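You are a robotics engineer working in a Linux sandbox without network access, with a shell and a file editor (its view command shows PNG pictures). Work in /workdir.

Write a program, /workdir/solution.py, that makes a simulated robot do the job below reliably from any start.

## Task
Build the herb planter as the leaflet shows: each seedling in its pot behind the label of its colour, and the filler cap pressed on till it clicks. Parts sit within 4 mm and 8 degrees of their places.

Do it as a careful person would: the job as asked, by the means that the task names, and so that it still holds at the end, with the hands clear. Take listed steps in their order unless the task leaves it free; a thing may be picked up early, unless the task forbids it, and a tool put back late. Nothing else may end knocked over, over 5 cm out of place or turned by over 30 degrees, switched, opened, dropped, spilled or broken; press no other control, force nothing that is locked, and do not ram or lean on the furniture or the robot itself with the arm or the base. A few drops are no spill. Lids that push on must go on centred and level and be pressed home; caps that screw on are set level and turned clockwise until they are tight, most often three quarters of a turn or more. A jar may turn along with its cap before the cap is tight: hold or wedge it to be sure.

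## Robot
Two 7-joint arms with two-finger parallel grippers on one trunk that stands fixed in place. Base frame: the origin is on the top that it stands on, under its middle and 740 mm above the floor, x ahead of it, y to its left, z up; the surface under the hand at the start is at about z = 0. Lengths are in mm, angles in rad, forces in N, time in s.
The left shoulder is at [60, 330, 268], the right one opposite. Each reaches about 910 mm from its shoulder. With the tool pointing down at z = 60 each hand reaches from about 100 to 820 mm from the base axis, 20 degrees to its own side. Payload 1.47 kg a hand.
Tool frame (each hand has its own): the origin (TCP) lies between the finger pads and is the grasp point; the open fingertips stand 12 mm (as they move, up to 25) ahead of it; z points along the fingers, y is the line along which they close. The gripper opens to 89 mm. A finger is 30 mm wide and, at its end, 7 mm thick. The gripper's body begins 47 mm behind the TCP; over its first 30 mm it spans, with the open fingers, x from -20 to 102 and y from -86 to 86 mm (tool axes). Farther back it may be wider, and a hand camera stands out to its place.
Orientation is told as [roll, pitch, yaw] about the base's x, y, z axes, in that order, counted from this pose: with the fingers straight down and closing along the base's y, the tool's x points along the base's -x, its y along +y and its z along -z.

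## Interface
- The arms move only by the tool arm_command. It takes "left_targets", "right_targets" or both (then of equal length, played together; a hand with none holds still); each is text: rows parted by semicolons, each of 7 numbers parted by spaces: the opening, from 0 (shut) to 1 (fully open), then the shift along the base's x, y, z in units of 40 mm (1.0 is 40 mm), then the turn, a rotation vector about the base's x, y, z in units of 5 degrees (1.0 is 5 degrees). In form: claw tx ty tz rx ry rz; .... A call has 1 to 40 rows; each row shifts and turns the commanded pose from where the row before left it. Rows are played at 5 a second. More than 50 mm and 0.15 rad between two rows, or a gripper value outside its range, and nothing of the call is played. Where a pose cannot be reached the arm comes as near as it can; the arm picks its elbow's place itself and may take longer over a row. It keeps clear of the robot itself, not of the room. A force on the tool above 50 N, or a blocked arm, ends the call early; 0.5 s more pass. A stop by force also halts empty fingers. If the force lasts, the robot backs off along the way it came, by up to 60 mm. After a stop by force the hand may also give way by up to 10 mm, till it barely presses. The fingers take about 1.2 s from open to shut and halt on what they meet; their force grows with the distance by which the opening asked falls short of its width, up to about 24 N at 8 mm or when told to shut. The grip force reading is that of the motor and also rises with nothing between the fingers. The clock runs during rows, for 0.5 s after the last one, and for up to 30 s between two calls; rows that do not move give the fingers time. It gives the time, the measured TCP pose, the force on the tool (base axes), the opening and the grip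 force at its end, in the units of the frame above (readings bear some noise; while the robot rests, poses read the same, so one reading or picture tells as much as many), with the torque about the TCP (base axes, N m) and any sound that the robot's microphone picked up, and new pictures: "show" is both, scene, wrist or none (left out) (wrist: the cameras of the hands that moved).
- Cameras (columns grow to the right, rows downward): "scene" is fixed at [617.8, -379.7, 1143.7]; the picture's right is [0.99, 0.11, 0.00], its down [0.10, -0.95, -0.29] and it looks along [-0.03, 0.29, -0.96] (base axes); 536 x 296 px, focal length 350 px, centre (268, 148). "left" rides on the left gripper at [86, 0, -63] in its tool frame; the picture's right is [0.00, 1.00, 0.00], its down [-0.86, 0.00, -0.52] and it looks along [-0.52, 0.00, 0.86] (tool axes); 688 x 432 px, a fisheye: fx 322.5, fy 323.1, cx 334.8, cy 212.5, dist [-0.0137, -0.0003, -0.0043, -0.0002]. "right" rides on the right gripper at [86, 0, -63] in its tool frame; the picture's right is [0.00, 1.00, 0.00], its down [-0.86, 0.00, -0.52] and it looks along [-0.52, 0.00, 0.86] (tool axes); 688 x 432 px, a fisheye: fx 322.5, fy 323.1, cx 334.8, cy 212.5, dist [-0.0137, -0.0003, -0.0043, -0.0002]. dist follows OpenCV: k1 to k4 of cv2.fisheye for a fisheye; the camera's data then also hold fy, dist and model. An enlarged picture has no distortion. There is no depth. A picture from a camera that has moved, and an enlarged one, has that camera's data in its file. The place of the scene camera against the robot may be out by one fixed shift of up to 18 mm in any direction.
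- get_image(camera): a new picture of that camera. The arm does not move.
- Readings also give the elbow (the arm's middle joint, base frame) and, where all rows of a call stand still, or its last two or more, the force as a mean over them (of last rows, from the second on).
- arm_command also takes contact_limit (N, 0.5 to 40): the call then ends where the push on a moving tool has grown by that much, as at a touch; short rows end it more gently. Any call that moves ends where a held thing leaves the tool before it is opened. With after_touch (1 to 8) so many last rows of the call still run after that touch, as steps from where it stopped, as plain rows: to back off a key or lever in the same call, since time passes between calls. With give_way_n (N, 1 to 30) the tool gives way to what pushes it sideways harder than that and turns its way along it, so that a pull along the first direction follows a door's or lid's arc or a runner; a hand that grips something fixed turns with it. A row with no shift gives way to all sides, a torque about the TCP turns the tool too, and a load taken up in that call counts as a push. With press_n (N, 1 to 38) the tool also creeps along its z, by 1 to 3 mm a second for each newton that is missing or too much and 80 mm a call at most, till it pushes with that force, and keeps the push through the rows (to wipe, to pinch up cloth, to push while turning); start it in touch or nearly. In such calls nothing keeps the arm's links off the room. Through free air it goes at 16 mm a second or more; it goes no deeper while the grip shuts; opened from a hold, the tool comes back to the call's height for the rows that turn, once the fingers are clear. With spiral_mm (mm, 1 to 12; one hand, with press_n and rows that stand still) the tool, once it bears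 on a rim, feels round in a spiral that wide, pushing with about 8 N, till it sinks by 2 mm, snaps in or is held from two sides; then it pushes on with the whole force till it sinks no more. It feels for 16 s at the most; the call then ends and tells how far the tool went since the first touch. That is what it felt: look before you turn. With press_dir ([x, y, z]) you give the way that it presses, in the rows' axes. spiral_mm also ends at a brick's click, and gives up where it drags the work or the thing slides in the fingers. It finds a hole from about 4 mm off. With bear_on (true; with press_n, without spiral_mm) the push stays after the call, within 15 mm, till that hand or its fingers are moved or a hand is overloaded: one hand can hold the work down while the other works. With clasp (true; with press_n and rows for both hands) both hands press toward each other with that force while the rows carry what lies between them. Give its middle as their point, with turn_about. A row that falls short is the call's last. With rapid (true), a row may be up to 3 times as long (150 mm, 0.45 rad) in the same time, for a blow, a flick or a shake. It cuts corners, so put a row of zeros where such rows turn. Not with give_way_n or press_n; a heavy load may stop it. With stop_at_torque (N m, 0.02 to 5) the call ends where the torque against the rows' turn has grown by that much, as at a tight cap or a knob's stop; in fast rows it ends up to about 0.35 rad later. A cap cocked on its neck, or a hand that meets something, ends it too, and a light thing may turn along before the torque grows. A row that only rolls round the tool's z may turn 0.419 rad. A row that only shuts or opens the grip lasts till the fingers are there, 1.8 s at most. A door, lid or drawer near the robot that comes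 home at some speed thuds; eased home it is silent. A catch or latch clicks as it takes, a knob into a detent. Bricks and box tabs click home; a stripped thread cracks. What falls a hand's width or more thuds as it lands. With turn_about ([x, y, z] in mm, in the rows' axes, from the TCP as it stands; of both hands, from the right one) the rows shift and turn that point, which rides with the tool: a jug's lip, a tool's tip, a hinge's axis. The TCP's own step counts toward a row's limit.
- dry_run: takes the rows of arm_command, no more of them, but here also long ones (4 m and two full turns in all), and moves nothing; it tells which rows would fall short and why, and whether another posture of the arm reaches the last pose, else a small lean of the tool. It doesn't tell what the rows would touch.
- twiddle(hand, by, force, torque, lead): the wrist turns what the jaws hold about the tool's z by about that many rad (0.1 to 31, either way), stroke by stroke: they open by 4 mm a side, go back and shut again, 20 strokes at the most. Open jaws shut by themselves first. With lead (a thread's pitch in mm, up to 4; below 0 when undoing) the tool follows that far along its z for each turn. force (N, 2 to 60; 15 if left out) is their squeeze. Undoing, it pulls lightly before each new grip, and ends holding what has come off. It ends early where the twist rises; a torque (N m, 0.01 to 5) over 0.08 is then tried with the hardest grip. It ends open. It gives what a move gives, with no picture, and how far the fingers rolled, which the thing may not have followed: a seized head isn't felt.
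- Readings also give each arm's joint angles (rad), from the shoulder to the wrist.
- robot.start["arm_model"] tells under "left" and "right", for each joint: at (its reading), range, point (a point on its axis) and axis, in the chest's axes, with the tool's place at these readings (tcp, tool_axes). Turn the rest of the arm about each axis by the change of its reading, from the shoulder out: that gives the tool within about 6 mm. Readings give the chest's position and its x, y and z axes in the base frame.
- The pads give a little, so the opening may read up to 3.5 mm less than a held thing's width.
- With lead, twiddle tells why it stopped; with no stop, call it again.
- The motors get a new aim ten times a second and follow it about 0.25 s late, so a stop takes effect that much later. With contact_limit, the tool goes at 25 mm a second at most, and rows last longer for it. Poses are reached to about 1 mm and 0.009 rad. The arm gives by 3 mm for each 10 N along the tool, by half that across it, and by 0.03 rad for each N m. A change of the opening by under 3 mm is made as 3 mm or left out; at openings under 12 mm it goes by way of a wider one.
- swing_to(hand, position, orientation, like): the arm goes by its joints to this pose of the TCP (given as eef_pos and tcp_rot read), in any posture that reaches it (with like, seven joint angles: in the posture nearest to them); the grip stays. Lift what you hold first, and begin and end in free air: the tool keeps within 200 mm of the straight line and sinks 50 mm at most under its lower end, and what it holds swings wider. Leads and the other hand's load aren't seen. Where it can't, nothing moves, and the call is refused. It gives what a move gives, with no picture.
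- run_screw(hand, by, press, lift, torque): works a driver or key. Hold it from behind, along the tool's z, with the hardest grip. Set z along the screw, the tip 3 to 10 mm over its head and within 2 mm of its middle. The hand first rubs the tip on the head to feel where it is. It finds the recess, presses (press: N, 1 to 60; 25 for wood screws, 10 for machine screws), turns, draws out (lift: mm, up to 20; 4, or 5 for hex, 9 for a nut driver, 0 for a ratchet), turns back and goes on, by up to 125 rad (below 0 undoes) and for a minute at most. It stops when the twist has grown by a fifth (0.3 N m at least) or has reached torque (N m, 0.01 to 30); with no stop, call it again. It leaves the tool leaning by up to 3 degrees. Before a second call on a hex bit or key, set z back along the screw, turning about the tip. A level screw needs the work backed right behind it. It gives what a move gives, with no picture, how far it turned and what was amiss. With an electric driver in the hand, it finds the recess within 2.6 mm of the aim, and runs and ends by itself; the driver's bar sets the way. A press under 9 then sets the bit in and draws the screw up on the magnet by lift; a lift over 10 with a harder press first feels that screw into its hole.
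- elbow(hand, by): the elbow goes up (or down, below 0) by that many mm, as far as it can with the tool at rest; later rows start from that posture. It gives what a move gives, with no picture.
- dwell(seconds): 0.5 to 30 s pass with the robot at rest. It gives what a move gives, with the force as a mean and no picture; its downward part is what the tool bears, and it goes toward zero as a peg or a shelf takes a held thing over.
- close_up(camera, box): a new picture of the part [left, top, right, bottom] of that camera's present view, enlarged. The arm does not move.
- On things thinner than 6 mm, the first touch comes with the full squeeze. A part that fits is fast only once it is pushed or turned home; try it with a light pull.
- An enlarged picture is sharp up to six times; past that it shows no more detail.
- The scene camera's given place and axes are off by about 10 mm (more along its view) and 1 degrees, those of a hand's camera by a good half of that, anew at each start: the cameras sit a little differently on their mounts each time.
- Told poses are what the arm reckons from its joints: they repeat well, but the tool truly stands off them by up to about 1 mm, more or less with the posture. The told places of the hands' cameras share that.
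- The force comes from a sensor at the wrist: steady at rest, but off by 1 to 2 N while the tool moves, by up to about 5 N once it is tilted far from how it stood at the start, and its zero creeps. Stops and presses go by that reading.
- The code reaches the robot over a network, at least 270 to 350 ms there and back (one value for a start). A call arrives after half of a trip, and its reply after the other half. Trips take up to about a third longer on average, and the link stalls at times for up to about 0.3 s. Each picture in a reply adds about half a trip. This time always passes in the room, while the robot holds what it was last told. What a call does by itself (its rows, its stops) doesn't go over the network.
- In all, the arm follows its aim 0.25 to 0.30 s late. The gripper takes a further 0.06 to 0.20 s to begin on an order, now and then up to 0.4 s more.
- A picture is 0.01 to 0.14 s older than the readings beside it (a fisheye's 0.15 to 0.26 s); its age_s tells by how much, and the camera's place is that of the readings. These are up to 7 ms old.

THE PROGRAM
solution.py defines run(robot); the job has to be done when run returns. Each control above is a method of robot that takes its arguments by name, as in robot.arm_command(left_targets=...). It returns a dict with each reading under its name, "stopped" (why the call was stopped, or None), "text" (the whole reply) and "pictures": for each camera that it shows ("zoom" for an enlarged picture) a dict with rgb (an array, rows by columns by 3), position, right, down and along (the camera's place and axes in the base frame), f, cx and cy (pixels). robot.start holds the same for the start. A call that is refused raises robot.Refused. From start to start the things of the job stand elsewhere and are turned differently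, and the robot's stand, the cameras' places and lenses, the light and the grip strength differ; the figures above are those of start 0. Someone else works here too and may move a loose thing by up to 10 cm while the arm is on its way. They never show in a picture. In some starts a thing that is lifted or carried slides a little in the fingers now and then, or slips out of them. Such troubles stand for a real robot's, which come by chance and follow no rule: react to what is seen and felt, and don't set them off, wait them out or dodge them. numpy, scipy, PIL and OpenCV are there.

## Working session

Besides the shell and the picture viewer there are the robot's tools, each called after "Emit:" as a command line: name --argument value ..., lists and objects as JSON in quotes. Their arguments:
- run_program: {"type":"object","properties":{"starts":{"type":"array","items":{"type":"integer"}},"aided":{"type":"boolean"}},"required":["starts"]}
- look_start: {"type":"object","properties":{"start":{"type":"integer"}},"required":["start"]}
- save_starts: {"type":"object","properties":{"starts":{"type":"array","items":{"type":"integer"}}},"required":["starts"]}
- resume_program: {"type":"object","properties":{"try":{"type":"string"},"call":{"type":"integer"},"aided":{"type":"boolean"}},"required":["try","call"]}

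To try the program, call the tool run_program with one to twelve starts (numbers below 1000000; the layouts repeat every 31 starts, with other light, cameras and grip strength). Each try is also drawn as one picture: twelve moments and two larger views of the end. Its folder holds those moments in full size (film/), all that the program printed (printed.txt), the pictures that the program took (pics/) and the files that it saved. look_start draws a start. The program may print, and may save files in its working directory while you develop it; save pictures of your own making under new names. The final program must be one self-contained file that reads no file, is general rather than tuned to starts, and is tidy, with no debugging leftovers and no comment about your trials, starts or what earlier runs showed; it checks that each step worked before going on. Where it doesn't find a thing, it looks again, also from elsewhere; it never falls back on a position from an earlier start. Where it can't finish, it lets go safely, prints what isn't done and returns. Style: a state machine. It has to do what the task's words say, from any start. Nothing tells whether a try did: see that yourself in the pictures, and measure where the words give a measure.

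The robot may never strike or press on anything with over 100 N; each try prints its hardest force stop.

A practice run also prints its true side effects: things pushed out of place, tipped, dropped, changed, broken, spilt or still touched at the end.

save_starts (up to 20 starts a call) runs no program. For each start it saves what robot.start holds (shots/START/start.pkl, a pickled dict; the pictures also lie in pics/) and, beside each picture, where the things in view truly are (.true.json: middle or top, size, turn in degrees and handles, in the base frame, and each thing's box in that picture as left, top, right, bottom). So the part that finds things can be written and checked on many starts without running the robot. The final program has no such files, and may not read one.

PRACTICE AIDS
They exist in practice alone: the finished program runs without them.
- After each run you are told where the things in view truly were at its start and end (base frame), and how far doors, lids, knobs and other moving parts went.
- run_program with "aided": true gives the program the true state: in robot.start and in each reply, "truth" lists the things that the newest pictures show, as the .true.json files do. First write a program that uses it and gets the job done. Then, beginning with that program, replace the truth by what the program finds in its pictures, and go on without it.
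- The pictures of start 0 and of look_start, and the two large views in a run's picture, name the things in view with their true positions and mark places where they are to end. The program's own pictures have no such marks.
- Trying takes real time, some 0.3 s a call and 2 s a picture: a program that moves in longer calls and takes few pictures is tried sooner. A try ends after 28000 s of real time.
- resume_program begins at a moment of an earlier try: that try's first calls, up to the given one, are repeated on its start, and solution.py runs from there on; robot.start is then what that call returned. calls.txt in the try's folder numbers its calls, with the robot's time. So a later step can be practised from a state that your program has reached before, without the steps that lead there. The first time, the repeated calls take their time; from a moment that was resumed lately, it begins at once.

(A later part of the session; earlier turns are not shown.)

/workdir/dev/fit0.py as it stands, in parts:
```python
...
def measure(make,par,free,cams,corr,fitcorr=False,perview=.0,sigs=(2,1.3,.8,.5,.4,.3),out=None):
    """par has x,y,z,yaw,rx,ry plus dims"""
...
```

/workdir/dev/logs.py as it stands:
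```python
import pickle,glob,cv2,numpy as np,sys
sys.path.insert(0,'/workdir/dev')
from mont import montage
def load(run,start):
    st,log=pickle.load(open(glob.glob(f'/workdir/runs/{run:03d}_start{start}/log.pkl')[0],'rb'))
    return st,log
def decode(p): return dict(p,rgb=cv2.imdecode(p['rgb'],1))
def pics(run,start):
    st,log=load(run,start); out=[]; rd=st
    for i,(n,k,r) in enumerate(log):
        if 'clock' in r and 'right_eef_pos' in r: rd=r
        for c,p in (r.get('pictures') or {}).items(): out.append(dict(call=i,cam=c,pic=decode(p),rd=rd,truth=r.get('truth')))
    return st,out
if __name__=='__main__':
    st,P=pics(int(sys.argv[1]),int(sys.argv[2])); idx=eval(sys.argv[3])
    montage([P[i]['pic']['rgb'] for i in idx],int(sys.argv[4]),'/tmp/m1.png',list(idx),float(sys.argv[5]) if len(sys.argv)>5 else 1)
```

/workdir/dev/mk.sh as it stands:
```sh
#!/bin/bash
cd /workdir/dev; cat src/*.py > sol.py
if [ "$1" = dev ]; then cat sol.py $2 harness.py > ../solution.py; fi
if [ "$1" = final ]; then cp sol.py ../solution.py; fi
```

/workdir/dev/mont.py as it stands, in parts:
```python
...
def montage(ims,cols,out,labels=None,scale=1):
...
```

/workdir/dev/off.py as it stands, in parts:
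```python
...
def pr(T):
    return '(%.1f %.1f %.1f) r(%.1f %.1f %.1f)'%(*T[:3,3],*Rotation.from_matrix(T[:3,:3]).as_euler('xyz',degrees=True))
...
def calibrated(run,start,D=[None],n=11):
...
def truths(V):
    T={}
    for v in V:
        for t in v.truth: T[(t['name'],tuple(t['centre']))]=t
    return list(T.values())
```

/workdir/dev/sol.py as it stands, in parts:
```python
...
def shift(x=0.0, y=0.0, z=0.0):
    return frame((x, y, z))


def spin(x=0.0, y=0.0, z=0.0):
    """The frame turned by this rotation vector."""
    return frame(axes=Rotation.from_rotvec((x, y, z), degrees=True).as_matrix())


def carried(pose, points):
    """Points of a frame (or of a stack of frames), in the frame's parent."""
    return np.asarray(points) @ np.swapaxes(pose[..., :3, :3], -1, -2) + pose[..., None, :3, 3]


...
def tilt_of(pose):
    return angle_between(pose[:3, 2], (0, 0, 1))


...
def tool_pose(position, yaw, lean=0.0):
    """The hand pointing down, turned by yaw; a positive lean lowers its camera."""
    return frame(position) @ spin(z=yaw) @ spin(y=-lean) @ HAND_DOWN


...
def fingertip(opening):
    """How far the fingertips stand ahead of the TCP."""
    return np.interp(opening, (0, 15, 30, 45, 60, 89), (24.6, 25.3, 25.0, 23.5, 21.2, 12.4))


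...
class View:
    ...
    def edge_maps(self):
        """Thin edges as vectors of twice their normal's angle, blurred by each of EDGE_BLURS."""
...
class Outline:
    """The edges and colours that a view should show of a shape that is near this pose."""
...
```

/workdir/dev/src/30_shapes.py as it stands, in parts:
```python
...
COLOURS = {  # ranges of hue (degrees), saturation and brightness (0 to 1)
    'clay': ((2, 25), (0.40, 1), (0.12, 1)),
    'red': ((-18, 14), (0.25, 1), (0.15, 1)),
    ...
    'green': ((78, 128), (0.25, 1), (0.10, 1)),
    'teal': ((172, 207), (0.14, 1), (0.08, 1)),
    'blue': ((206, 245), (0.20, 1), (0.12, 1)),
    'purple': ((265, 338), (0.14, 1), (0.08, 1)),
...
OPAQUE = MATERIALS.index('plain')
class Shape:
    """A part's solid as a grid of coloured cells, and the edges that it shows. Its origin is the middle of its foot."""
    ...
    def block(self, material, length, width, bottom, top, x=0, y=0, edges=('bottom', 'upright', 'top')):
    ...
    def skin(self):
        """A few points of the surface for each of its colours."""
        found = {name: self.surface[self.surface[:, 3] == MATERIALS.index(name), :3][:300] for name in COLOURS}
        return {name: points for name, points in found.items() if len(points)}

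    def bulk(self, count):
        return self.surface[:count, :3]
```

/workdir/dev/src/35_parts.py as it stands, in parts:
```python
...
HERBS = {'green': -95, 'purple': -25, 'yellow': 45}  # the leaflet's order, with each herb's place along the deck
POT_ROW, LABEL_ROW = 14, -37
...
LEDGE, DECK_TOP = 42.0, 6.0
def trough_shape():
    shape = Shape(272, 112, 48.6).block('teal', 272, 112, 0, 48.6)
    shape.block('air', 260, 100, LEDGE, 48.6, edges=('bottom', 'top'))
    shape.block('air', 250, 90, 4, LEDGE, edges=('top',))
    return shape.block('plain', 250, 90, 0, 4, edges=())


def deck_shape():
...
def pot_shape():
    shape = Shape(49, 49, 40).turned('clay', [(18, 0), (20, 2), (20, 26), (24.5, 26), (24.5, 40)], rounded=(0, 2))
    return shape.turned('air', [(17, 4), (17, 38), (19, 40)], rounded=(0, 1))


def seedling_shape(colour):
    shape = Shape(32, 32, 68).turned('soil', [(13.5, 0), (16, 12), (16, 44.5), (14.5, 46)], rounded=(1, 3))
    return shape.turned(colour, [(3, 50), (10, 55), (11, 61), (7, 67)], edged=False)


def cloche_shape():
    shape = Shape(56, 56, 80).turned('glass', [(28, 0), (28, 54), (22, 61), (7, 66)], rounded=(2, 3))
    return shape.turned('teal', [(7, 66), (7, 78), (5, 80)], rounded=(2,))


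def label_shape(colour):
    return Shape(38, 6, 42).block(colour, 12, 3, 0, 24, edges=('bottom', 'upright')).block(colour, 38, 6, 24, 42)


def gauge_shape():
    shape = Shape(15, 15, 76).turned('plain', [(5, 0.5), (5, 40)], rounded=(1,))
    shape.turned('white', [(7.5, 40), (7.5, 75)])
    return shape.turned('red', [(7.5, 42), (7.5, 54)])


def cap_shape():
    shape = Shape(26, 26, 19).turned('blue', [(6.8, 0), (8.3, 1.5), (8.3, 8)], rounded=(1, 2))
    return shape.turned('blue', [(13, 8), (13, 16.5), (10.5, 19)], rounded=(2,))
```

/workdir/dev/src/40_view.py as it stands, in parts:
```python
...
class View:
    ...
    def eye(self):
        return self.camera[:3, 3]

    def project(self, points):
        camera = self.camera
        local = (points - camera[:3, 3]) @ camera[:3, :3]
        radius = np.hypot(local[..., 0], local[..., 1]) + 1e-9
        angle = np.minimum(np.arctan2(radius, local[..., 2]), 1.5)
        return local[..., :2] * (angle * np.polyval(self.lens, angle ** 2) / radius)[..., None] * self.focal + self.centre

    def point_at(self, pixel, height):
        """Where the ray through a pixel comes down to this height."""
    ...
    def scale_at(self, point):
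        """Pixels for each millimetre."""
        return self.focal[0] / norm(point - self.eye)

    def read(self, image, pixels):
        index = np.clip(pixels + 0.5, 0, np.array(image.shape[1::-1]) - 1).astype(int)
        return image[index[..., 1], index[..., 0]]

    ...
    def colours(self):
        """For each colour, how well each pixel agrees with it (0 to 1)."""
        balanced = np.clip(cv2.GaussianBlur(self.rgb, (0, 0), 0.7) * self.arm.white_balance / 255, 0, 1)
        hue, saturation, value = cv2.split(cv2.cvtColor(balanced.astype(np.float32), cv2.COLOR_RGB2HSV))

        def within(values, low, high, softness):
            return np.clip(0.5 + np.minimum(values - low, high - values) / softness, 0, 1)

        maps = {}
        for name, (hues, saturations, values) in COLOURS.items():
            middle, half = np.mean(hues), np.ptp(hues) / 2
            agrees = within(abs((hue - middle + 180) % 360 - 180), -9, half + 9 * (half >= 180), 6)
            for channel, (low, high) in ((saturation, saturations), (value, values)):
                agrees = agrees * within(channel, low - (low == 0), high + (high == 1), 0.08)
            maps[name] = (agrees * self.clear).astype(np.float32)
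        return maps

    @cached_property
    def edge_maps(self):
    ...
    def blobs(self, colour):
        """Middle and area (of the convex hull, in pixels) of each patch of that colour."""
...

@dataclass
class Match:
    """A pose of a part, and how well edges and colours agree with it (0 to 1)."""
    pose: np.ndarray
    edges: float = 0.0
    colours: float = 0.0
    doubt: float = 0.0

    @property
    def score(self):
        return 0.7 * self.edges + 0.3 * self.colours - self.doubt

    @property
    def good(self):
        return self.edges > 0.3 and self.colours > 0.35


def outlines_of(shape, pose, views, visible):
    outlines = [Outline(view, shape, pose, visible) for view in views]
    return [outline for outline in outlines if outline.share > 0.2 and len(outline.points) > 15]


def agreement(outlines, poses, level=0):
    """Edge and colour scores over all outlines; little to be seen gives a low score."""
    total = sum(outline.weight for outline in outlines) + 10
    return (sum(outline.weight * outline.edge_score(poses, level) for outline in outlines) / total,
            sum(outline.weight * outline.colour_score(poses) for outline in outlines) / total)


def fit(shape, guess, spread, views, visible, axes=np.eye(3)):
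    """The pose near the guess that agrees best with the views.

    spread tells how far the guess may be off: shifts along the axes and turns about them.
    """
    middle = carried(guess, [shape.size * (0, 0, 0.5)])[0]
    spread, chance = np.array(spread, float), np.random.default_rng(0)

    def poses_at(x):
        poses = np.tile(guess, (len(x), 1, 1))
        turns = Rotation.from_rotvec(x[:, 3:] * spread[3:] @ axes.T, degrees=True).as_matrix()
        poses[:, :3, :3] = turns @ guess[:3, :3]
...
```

View /tmp/m1.png

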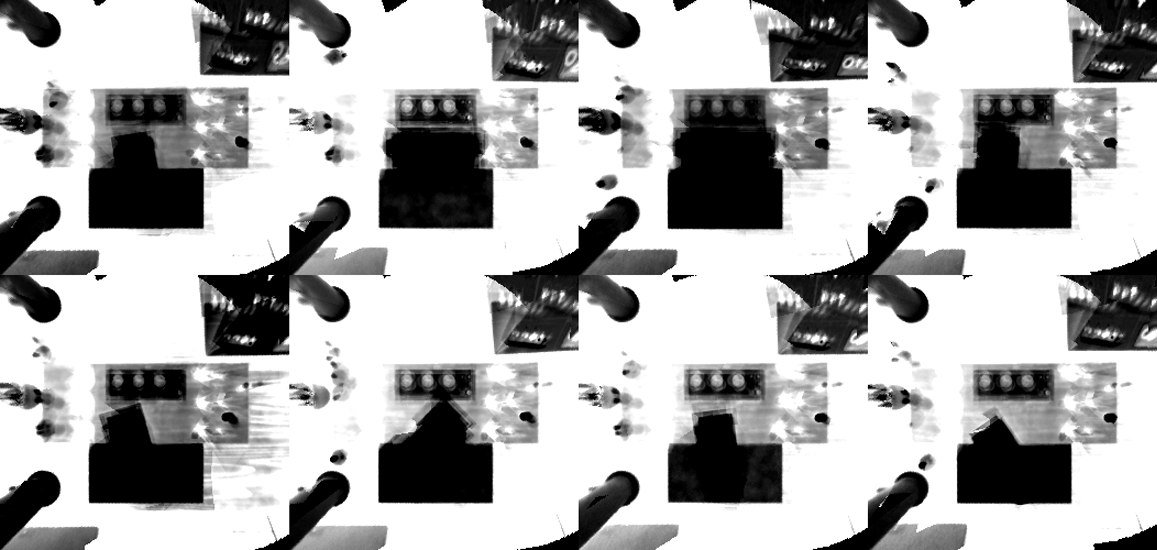

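```bash
cd /workdir/dev; python3 - <<'E'
p='src/30_shapes.py'; s=open(p).read()
s=s.replace("'teal': ((172, 207)","'teal': ((170, 212)").replace("'blue': ((206, 245)","'blue': ((198, 245)").replace("'clay': ((2, 25), (0.40, 1)","'clay': ((2, 25), (0.36, 1)")
open(p,'w').write(s)
p='src/40_view.py'; s=open(p).read()
s=s.replace("""            maps[name] = (agrees * self.clear).astype(np.float32)
        return maps
""","""            maps[name] = (agrees * self.clear).astype(np.float32)
        maps['yellow'][self.rgb[..., 0] > 249] *= 0.45  # glaring wood looks yellow too
        return maps
""")
open(p,'w').write(s)
p='src/35_parts.py'; s=open(p).read()
s=s.replace("Shape(38, 6, 42).block(colour, 12, 3","Shape(38, 6, 42).block('plain', 12, 3")
s+='''
@dataclass
class Grip:
    """A way to hold a part: the tool's pose in the part's frame, and the openings before, during and after."""
    pose: np.ndarray
    width: float
    wide: float
    shut: float
    cost: float


def grips(height, width, leans, at=(0, 0), yaws=(0,), play=16.0, squeeze=None, cost=0.0):
    """Grips whose fingertips come down to this height of the part. Without a squeeze the fingers are told to shut."""
    found = []
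    for yaw in yaws:
        for lean in leans:
            tips = tool_pose((*at, height + 13 * abs(np.sin(np.radians(lean)))), yaw, lean)
            found.append(Grip(tips @ shift(z=-fingertip(width)), width, width + play,
                              width - squeeze if squeeze else 0.0, cost + abs(lean) / 20))
    return found


@dataclass
class Rest:
    """A way in which a part may stand or lie, how far a guess at it may be off, and how unlikely it is."""
    pose: np.ndarray
    spread: tuple
    doubt: float


def rests(shape, tipped, yaws=(0,), sway=0.7, doubt=0.0):
    pose = shift(z=-carried(tipped, shape.bulk(3000))[:, 2].min()) @ tipped
    off = 3 + 0.025 * shape.size[0]
    turn = np.ptp(yaws) / len(yaws) / 2 + 0.01
    return [Rest(spin(z=yaw) @ pose, (off, off, 5, sway, sway, turn), doubt) for yaw in yaws]


@dataclass(eq=False)
class Kind:
    """A sort of part. mark is the colour by which it is found; turns are the yaws that leave it looking the same."""
    name: str
    shape: Shape
    mark: str
    turns: range
    grips: list
    rests: list
    count: int = 1


def catalogue():
    half, full = range(0, 180, 15), range(0, 360, 15)
    leans = (0, 10, -10, 20, -20, 30, -30, 45, -45, 60, -60)

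    def round_kind(name, shape, mark, holds, lying, upside_down=False, count=1):
        poses = rests(shape, spin()) + rests(shape, spin(), sway=8, doubt=0.03)
        for tip in lying:
            poses += rests(shape, spin(y=tip), full[::2], sway=2, doubt=0.05)
        if upside_down:
            poses += rests(shape, spin(y=180), doubt=0.05)
        return Kind(name, shape, mark, full, holds, poses, count)

    trough, deck = trough_shape(), deck_shape()
    web = (np.mean([HERBS['purple'], HERBS['yellow']]), POT_ROW)
    kinds = [
        Kind('trough', trough, 'teal', range(0, 360, 180), grips(20, 11, (0,), (0, -50.5), (0, 180), play=25),
             rests(trough, spin(), half, sway=2.5)),
        Kind('deck', deck, 'white', range(1),
             grips(-5, 41, (0,), web, (90, 270), play=21) + grips(1.5, 41, (0,), web, (90, 270), play=21, cost=3),
             rests(deck, spin(), full, sway=2.5)),
        round_kind('pot', pot_shape(), 'clay', grips(28.5, 49, leans), (80,), upside_down=True, count=3),
        round_kind('cloche', cloche_shape(), 'teal', grips(66.5, 14, leans, play=20), (90,), count=3),
        round_kind('gauge', gauge_shape(), 'red', grips(54, 15, leans, play=20), (90,)),
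        round_kind('cap', cap_shape(), 'blue', grips(7, 26, leans), (54, 90), upside_down=True)]
    for colour in HERBS:
        kinds.append(round_kind(colour + ' seedling', seedling_shape(colour), colour,
                                grips(32, 32, leans, squeeze=3.0), (90,)))
        label = label_shape(colour)
        kinds.append(Kind(colour + ' label', label, colour, range(0, 360, 180), grips(27, 38, leans, yaws=(90,)),
                          rests(label, spin(), half, sway=2) + rests(label, spin(x=87), full, sway=2, doubt=0.05)))
    return {kind.name: kind for kind in kinds}

'''
open(p,'w').write(s)
E
cat > src/50_room.py <<'E'

# ---------------------------------------------------------------------------------------------------- the room

MAP_CORNER, MAP_SIZE = np.array([-100, -560]), (1050, 1000)  # the area within the arms' reach, in cells of 1 mm
BOARD_TOP, TALL = 10.0, 330.0


class Heights:
    """How high things stand over each place of the table."""

    def __init__(self, grid):
        self.grid = grid

    @staticmethod
    def cells(points):
        index = np.clip(points[..., :2] - MAP_CORNER, 0, np.array(MAP_SIZE) - 1).astype(int)
        return index[..., 0], index[..., 1]

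    def grown(self, margin):
        disc = cv2.getStructuringElement(cv2.MORPH_ELLIPSE, (2 * margin + 1,) * 2)
        return Heights(cv2.dilate(self.grid, disc))

    def gaps(self, points):
        """How far each point is above what stands under it."""
        return points[..., 2] - self.grid[self.cells(points)]


@dataclass(eq=False)
class Part:
    kind: Kind
    pose: np.ndarray
    placed: bool = False

    @property
    def middle(self):
        return carried(self.pose, [self.kind.shape.size * (0, 0, 0.5)])[0]


def in_the_open(view, points):
    return view.read(view.beyond_load, view.project(points)) > 0


class Room:
    """What the pictures have shown of the table and the parts on it."""

    def __init__(self, arms):
        self.parts = []
        self.fixed = np.zeros(MAP_SIZE, np.float32)
        for place, radius in [((0, 0), 45)] + [(arm.shoulder[:2], 55) for arm in arms]:
            cv2.circle(self.fixed, tuple(int(c) for c in (place - MAP_CORNER)[::-1]), radius, TALL, -1)

    def of_kind(self, kind):
        return [part for part in self.parts if part.kind is kind]

    def heights(self, without=None, glass=True):
        grid = self.fixed.copy()
        for part in self.parts:
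            if part is not without:
                surface = part.kind.shape.surface
                points = carried(part.pose, surface[glass | (surface[:, 3] >= OPAQUE), :3])
                np.maximum.at(grid, Heights.cells(points), points[:, 2].astype(np.float32))
        return Heights(grid)

    def sight(self, without=None):
        """A test of which points a view can show, with the other parts standing in the way."""
        heights, steps = self.heights(without, glass=False), np.arange(2.0, 130, 2.5)[:, None]

        def visible(view, points):
            rays = (view.eye - points) / norm(view.eye - points, axis=1, keepdims=True)
            marched = points[:, None] + rays[:, None] * steps
            hidden = (heights.gaps(marched) < -1) & (heights.grid[Heights.cells(marched)] > 0)
            return in_the_open(view, points) & ~hidden.any(axis=1)

        return visible

    @staticmethod
    def ground_picture(views, measure, cell):
        """The mean over the views of some measure of their pixels, laid on the table's plane."""
        x, y = np.indices(np.array(MAP_SIZE) // cell) * cell + MAP_CORNER[:, None, None]
        ground, total, weights = np.dstack([x, y, 0 * x]), 0, 1e-6
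        for view in views:
            pixels = view.project(ground)
            weight = view.read(view.clear, pixels) * np.maximum(view.eye[2] / norm(ground - view.eye, axis=2) - 0.4, 0)
            total, weights = total + weight * view.read(measure(view), pixels), weights + weight
        return total / weights

    def find_mat(self, views, cell=3):
        """The pose of the green work mat, or None."""
        mask = (self.ground_picture(views, lambda view: view.colours['mat'], cell) > 0.5).astype(np.uint8)
        cells = np.argwhere(cv2.morphologyEx(mask, cv2.MORPH_OPEN, np.ones((9, 9), np.uint8)))
        if len(cells) * cell ** 2 < 150 ** 2:
            return None
        middle, sides, yaw = cv2.minAreaRect((cells * cell + MAP_CORNER).astype(np.float32))
        return shift(*middle) @ spin(z=(yaw + 90 * (sides[0] < sides[1]) + 90) % 180 - 90)

    def find_stand(self, views, mat, cell=5):
        """Marks large pale things, such as the leaflet's stand, as tall; wood and board are warmer in colour."""
        def paleness(view):
            balanced = cv2.GaussianBlur(view.rgb, (0, 0), 1.5) * view.arm.white_balance
            return 1 - (balanced[..., 0] - balanced[..., 2]) / np.maximum(balanced.max(axis=2), 1)

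        mask = (self.ground_picture(views, paleness, cell) > 0.885).astype(np.uint8)
        mask = cv2.morphologyEx(mask, cv2.MORPH_OPEN, np.ones((3, 3), np.uint8))
        known = [mat[:2, 3]] + [part.middle[:2] for part in self.parts]
        for contour in cv2.findContours(mask, cv2.RETR_EXTERNAL, cv2.CHAIN_APPROX_SIMPLE)[0]:
            hull = cv2.convexHull(contour) * cell
            outside = [cv2.pointPolygonTest(hull, (place - MAP_CORNER)[::-1].tolist(), False) < 0 for place in known]
            if cv2.contourArea(hull) > 200 ** 2 and all(outside):
                cv2.fillConvexPoly(self.fixed, hull, TALL)

    def supports(self, spot):
        """The heights on which a loose part may rest here: table or board, and the top of any large part."""
        tops = [carried(part.pose, [(0, 0, DECK_TOP)])[0, 2] for part in self.parts if part.kind.name == 'deck'
                and (abs(carried(inv(part.pose), [spot])[0, :2]) < part.kind.shape.size[:2] / 2 + 60).all()]
        return [BOARD_TOP / 2] + tops

    def identify(self, kind, view, pixel, area, views, visible):
        """The best match for a part of this kind that shows as this patch of its colour."""
        mark, guesses = kind.shape.skin[kind.mark], []
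        for support in self.supports(view.point_at(pixel, 40)):
            for rest in kind.rests:
                anchor = carried(rest.pose, mark).mean(axis=0)
                pose = shift(*view.point_at(pixel, support + anchor[2]) - anchor) @ rest.pose
                if 0.2 < area / (cv2.contourArea(view.hull(carried(pose, mark))) + 1) < 2.0:
                    outlines = outlines_of(kind.shape, pose, [view], in_the_open)
                    if outlines:
                        edges, colours = agreement(outlines, pose, 1)
                        guesses.append((edges + colours / 2 - 3 * rest.doubt, pose, rest))
        best = Match(np.eye(4))
        for _, pose, rest in sorted(guesses, key=lambda guess: -guess[0])[:4]:
            match = fit(kind.shape, pose, rest.spread, best_views(kind.shape, pose, views, visible, view), visible)
            match.doubt = rest.doubt
            best = max(best, match, key=lambda m: m.score)
            if best.score < 0.2:
                break
        return best

    def explains(self, view, pixel, colour, parts):
        """Whether one of these parts shows that colour at this pixel."""
        hulls = [view.hull(carried(part.pose, part.kind.shape.skin[colour]))
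                 for part in parts if colour in part.kind.shape.skin]
        return any(cv2.pointPolygonTest(hull, pixel.tolist(), True) > -3 for hull in hulls)

    def search(self, kind, views):
        """Adds to the map the parts of this kind that it lacks and that these views show; gives those."""
        missing = kind.count - len(self.of_kind(kind))
        visible, found = self.sight(), []
        for view in views if missing > 0 else ():
            for pixel, area in view.blobs(kind.mark):
                spot = view.point_at(pixel, 30)
                on_table = ((spot[:2] > MAP_CORNER + 100) & (spot[:2] < MAP_CORNER + MAP_SIZE - 50)).all()
                sure = [part for part, match in found if match.score > 0.5]
                if not on_table or self.explains(view, pixel, kind.mark, self.parts + sure):
                    continue
                match = self.identify(kind, view, pixel, area, views, visible)
                if match.good:
                    found.append((Part(kind, match.pose), match))
        added = []
        for part, match in sorted(found, key=lambda pair: -pair[1].score):
            apart = all(norm(part.middle - other.middle) > min(kind.shape.size[:2].max(), 40) * 0.7
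                        for other in self.parts)
            if apart and len(added) < missing and self.fixed[Heights.cells(part.middle)] == 0:
                part.match = match
                self.parts.append(part)
                added.append(part)
        self.debug = found
        return added


def best_views(shape, pose, views, visible, first=None, count=3):
    """The few views that show most of a shape at this pose."""
    def worth(view):
        points = carried(pose, shape.bulk(60) + (0, 0, 1))
        return np.inf if view is first else visible(view, points).mean() ** 2 * view.scale_at(points[0])

    return sorted(views, key=worth, reverse=True)[:count]

E
./mk.sh
cat >> off.py <<'E'
NAME={'basil seedling':'green seedling','perilla seedling':'purple seedling','marjoram seedling':'yellow seedling','basil label':'green label','perilla label':'purple label','marjoram label':'yellow label','pot':'pot','cloche':'cloche','gauge':'gauge','cap':'cap','trough':'trough','deck':'deck'}
def kname(t):
    k=[v for k,v in NAME.items() if k in t['name']]; return k[0] if k else None
def err(part,T):
    c=[t for t in T if kname(t)==part.kind.name]
    if not c: return None,None
    t=min(c,key=lambda t:norm(part.middle-t['centre'])); return part.middle-t['centre'],t
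E
cat > t4.py <<'E'
from off import *
K=catalogue()
for r,s in eval(sys.argv[1]):
    arms,V,m=calibrated(r,s); R=Room(arms.values()); R.parts.append(Part(K['deck'],m.pose)); T=truths(V)
    mat=R.find_mat(V); R.find_stand(V,mat); print('== start',s,'mat',pr(mat),'stand',np.argwhere(R.fixed[400:,:]>0).min(0)+MAP_CORNER+(400,0))
    for name in ['trough','pot','green seedling','purple seedling','yellow seedling','cloche','green label','purple label','yellow label','gauge','cap']:
        t=time.time(); A=R.search(K[name],V); o=[]
        for p in A:
            e,tt=err(p,T); o.append('e%s tilt %.0f/%d E%.2f C%.2f'%(e.round(1),tilt_of(p.pose),tt['tilt'],p.match.edges,p.match.colours)+(' <<<<' if norm(e)>3.5 else ''))
        fl=[(p.middle.round(),round(m.edges,2),round(m.colours,2)) for p,m in R.debug if norm(err(p,T)[0])>15]
        print('  %-15s %.1fs'%(name,time.time()-t),' | '.join(o),'MISSING' if len(A)<K[name].count else '','false:',fl if fl else '')
E
python3 t4.py 'SETS[:3]'
```

```text
== start 0 mat (428.0 -279.5 0.0) r(0.0 0.0 0.0) stand [625 170]
  trough          2.7s e[-0.6 -0.4  0.3] tilt 4/3 E0.71 C0.70  false: 
  pot             4.7s e[-0.5 -0.4  0.9] tilt 0/0 E0.67 C0.92 | e[-0.5 -0.   0.4] tilt 0/0 E0.66 C0.93 | e[-0.6 -0.3 -0.1] tilt 0/0 E0.67 C0.86  false: 
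  green seedling  1.9s e[-0.9  0.2  0.4] tilt 0/0 E0.84 C0.78  false: 
  purple seedling 2.1s e[-0.9  0.2  0.3] tilt 0/0 E0.86 C0.90  false: 
  yellow seedling 9.4s e[-0.7 -0.1  0.5] tilt 0/0 E0.86 C0.63  false: 
  cloche          4.7s e[-1.4 -0.1 -1. ] tilt 1/0 E0.47 C0.74 | e[-1.1 -0.6 -1.4] tilt 1/0 E0.45 C0.71 | e[-0.6 -0.5 -0.8] tilt 0/0 E0.42 C0.65  false: 
  green label     0.9s e[-0.9  1.1 -0.7] tilt 3/0 E0.47 C0.72  false: 
  purple label    1.3s e[-1.   0.6 -0. ] tilt 1/0 E0.44 C0.68  false: 
  yellow label    11.3s e[-1.4  0.5 -0.2] tilt 1/0 E0.48 C0.84  false: 
  gauge           3.9s e[-1.   0.2 -0.6] tilt 0/0 E0.45 C0.71  false: 
  cap             1.6s e[-1.1  0.1  0.6] tilt 0/0 E0.71 C0.94  false: 
== start 14 mat (432.5 -281.0 0.0) r(0.0 0.0 0.0) stand [605 150]
  trough          2.4s e[ 0.6 -0.9 -1.2] tilt 0/0 E0.78 C0.62  false: 
  pot             6.7s e[ 0.5 -0.9 -1.9] tilt 1/0 E0.68 C0.92 | e[ 1.  -1.  -1.3] tilt 1/0 E0.64 C0.91 | e[ 1.3 -0.9 -1.4] tilt 1/0 E0.66 C0.87  false: 
  green seedling  5.7s e[ 0.4 -0.3  0.1] tilt 0/0 E0.77 C0.84  false: 
  purple seedling 2.9s e[ 0.5 -0.4 -0. ] tilt 0/0 E0.84 C0.90  false: 
  yellow seedling 13.1s e[ 0.8 -0.1  0.8] tilt 0/0 E0.83 C0.74  false: [(array([533., 419.,  21.]), np.float64(0.35), np.float64(0.44))]
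  cloche          7.8s e[ 0.9 -1.3 -2.4] tilt 1/0 E0.49 C0.65 | e[ 0.9 -1.6 -1.2] tilt 1/0 E0.44 C0.47 | e[ 1.5 -1.1 -2.6] tilt 90/90 E0.35 C0.43  false: 
  green label     4.7s e[ 1.2  0.3 -1.3] tilt 1/0 E0.48 C0.74  false: 
  purple label    0.8s e[ 0.1  2.2 -1.5] tilt 5/0 E0.48 C0.58  false: 
  yellow label    10.6s e[ 0.7 -0.4 -1.2] tilt 1/0 E0.52 C0.75  false: 
  gauge           6.6s e[ 0.3 -0.  -0.4] tilt 1/0 E0.49 C0.58  false: 
  cap             0.4s e[ 0.8 -0.  -0.7] tilt 0/0 E0.71 C0.88  false: 
== start 2 mat (431.0 -282.5 0.0) r(0.0 0.0 0.0) stand [565 150]
  trough          2.4s e[ 0.6 -1.6 -0.5] tilt 0/0 E0.75 C0.64  false: 
  pot             4.7s e[ 0.8 -1.4 -0.4] tilt 0/0 E0.65 C0.97 | e[ 1.1 -1.3  0.6] tilt 0/0 E0.62 C0.94 | e[ 1.2 -1.6 -0.1] tilt 0/0 E0.62 C0.94  false: 
  green seedling  1.6s e[ 0.5 -1.5  0.8] tilt 0/0 E0.76 C0.79  false: 
  purple seedling 1.9s e[ 0.5 -1.5  0.9] tilt 0/0 E0.79 C0.83  false: 
  yellow seedling 5.6s e[ 0.6 -1.7  0.5] tilt 0/0 E0.79 C0.76  false: [(array([536., 425.,  19.]), np.float64(0.34), np.float64(0.49)), (array([528., 398.,  28.]), np.float64(0.34), np.float64(0.43))]
  cloche          6.6s e[ 0.5 -1.5 -1. ] tilt 1/0 E0.43 C0.83 | e[ 0.5 -1.8 -1.1] tilt 1/0 E0.38 C0.65 | e[ 0.7 -1.3 -0.6] tilt 0/0 E0.36 C0.47  false: 
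  green label     2.6s e[ 1.3 -2.4 -0.7] tilt 2/0 E0.38 C0.75  false: 
  purple label    2.7s e[ 0.4 -0.6 -0.2] tilt 2/0 E0.43 C0.70  false: 
  yellow label    4.3s e[ 0.5 -1.2 -0.8] tilt 1/0 E0.49 C0.82  false: [(array([577., 437.,   5.]), np.float64(0.31), np.float64(0.8))]
  gauge           9.4s e[ 0.1 -1.5  1.5] tilt 0/0 E0.45 C0.52  false: 
  cap             2.0s e[ 1.8 -1.9 -1.1] tilt 0/0 E0.64 C0.91  false: 
```

```bash
cd /workdir/dev; cat > t5.py <<'E'
from off import *
K=catalogue(); S=K['cloche'].shape; ims=[]
def crop(v,shape,pose,sc=5,R=48):
    c=v.project(carried(pose,[shape.size*(0,0,.5)]))[0]; R=int(R*v.scale_at(pose[:3,3]+(0,0,30))*1.15); k=380/(2*R)
    M=np.array([[k,0,190-k*c[0]],[0,k,190-k*c[1]]]); im=cv2.warpAffine(v.rgb,M,(380,380),flags=cv2.INTER_CUBIC); im2=im.copy()
    o=Outline(v,shape,pose,vis); u=v.project(carried(pose,o.points)); sc=(v.read(v.edge_maps[0],u)*o.doubled).sum(1)
    for p,q in zip(u,sc): cv2.circle(im2,tuple((M@np.r_[p,1]).round().astype(int).tolist()),1,(0,255,0) if q>.4 else (255,0,255),-1)
    return [im,im2]
if __name__=='__main__':
  arms,V,m=calibrated(7,14)
  for k,P in((4,shift(115,-119,10)),(3,shift(115,-24,10))):
    mm=fit(S,P,(2,2,2,.7,.7,.1),[V[3],V[4],V[2]],vis); ims+=crop(V[k],S,mm.pose)
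  R=Room(arms.values()); R.parts.append(Part(K['deck'],m.pose)); A=R.search(K['cloche'],V[2:5]); p=[p for p in A if tilt_of(p.pose)>45][0]; ims+=crop(V[3],S,p.pose)+crop(V[2],S,p.pose)
  arms,V,m=calibrated(8,2); mm=fit(S,shift(115,-24,10),(2,2,2,.7,.7,.1),[V[3],V[4],V[2]],vis); ims+=crop(V[4],S,mm.pose)
  arms,V,m=calibrated(8,5); R=Room(arms.values()); R.parts.append(Part(K['deck'],m.pose)); A=R.search(K['cloche'],V[2:5]); p=max(A,key=lambda p:p.middle[1]); print(pr(p.pose),p.match); ims+=crop(V[3],S,p.pose)
  montage(ims,4,'/tmp/m1.png')
E
python3 t5.py
```

```text
(58.9 146.4 4.8) r(-11.2 -1.3 0.1) Match(pose=array([[  1.  ,   0.  ,  -0.02,  58.89],
       [  0.  ,   0.98,   0.19, 146.44],
       [  0.02,  -0.19,   0.98,   4.79],
       [  0.  ,   0.  ,   0.  ,   1.  ]]), edges=np.float64(0.4507056390077741), colours=np.float64(0.6438371826483192), doubt=0.03)
```

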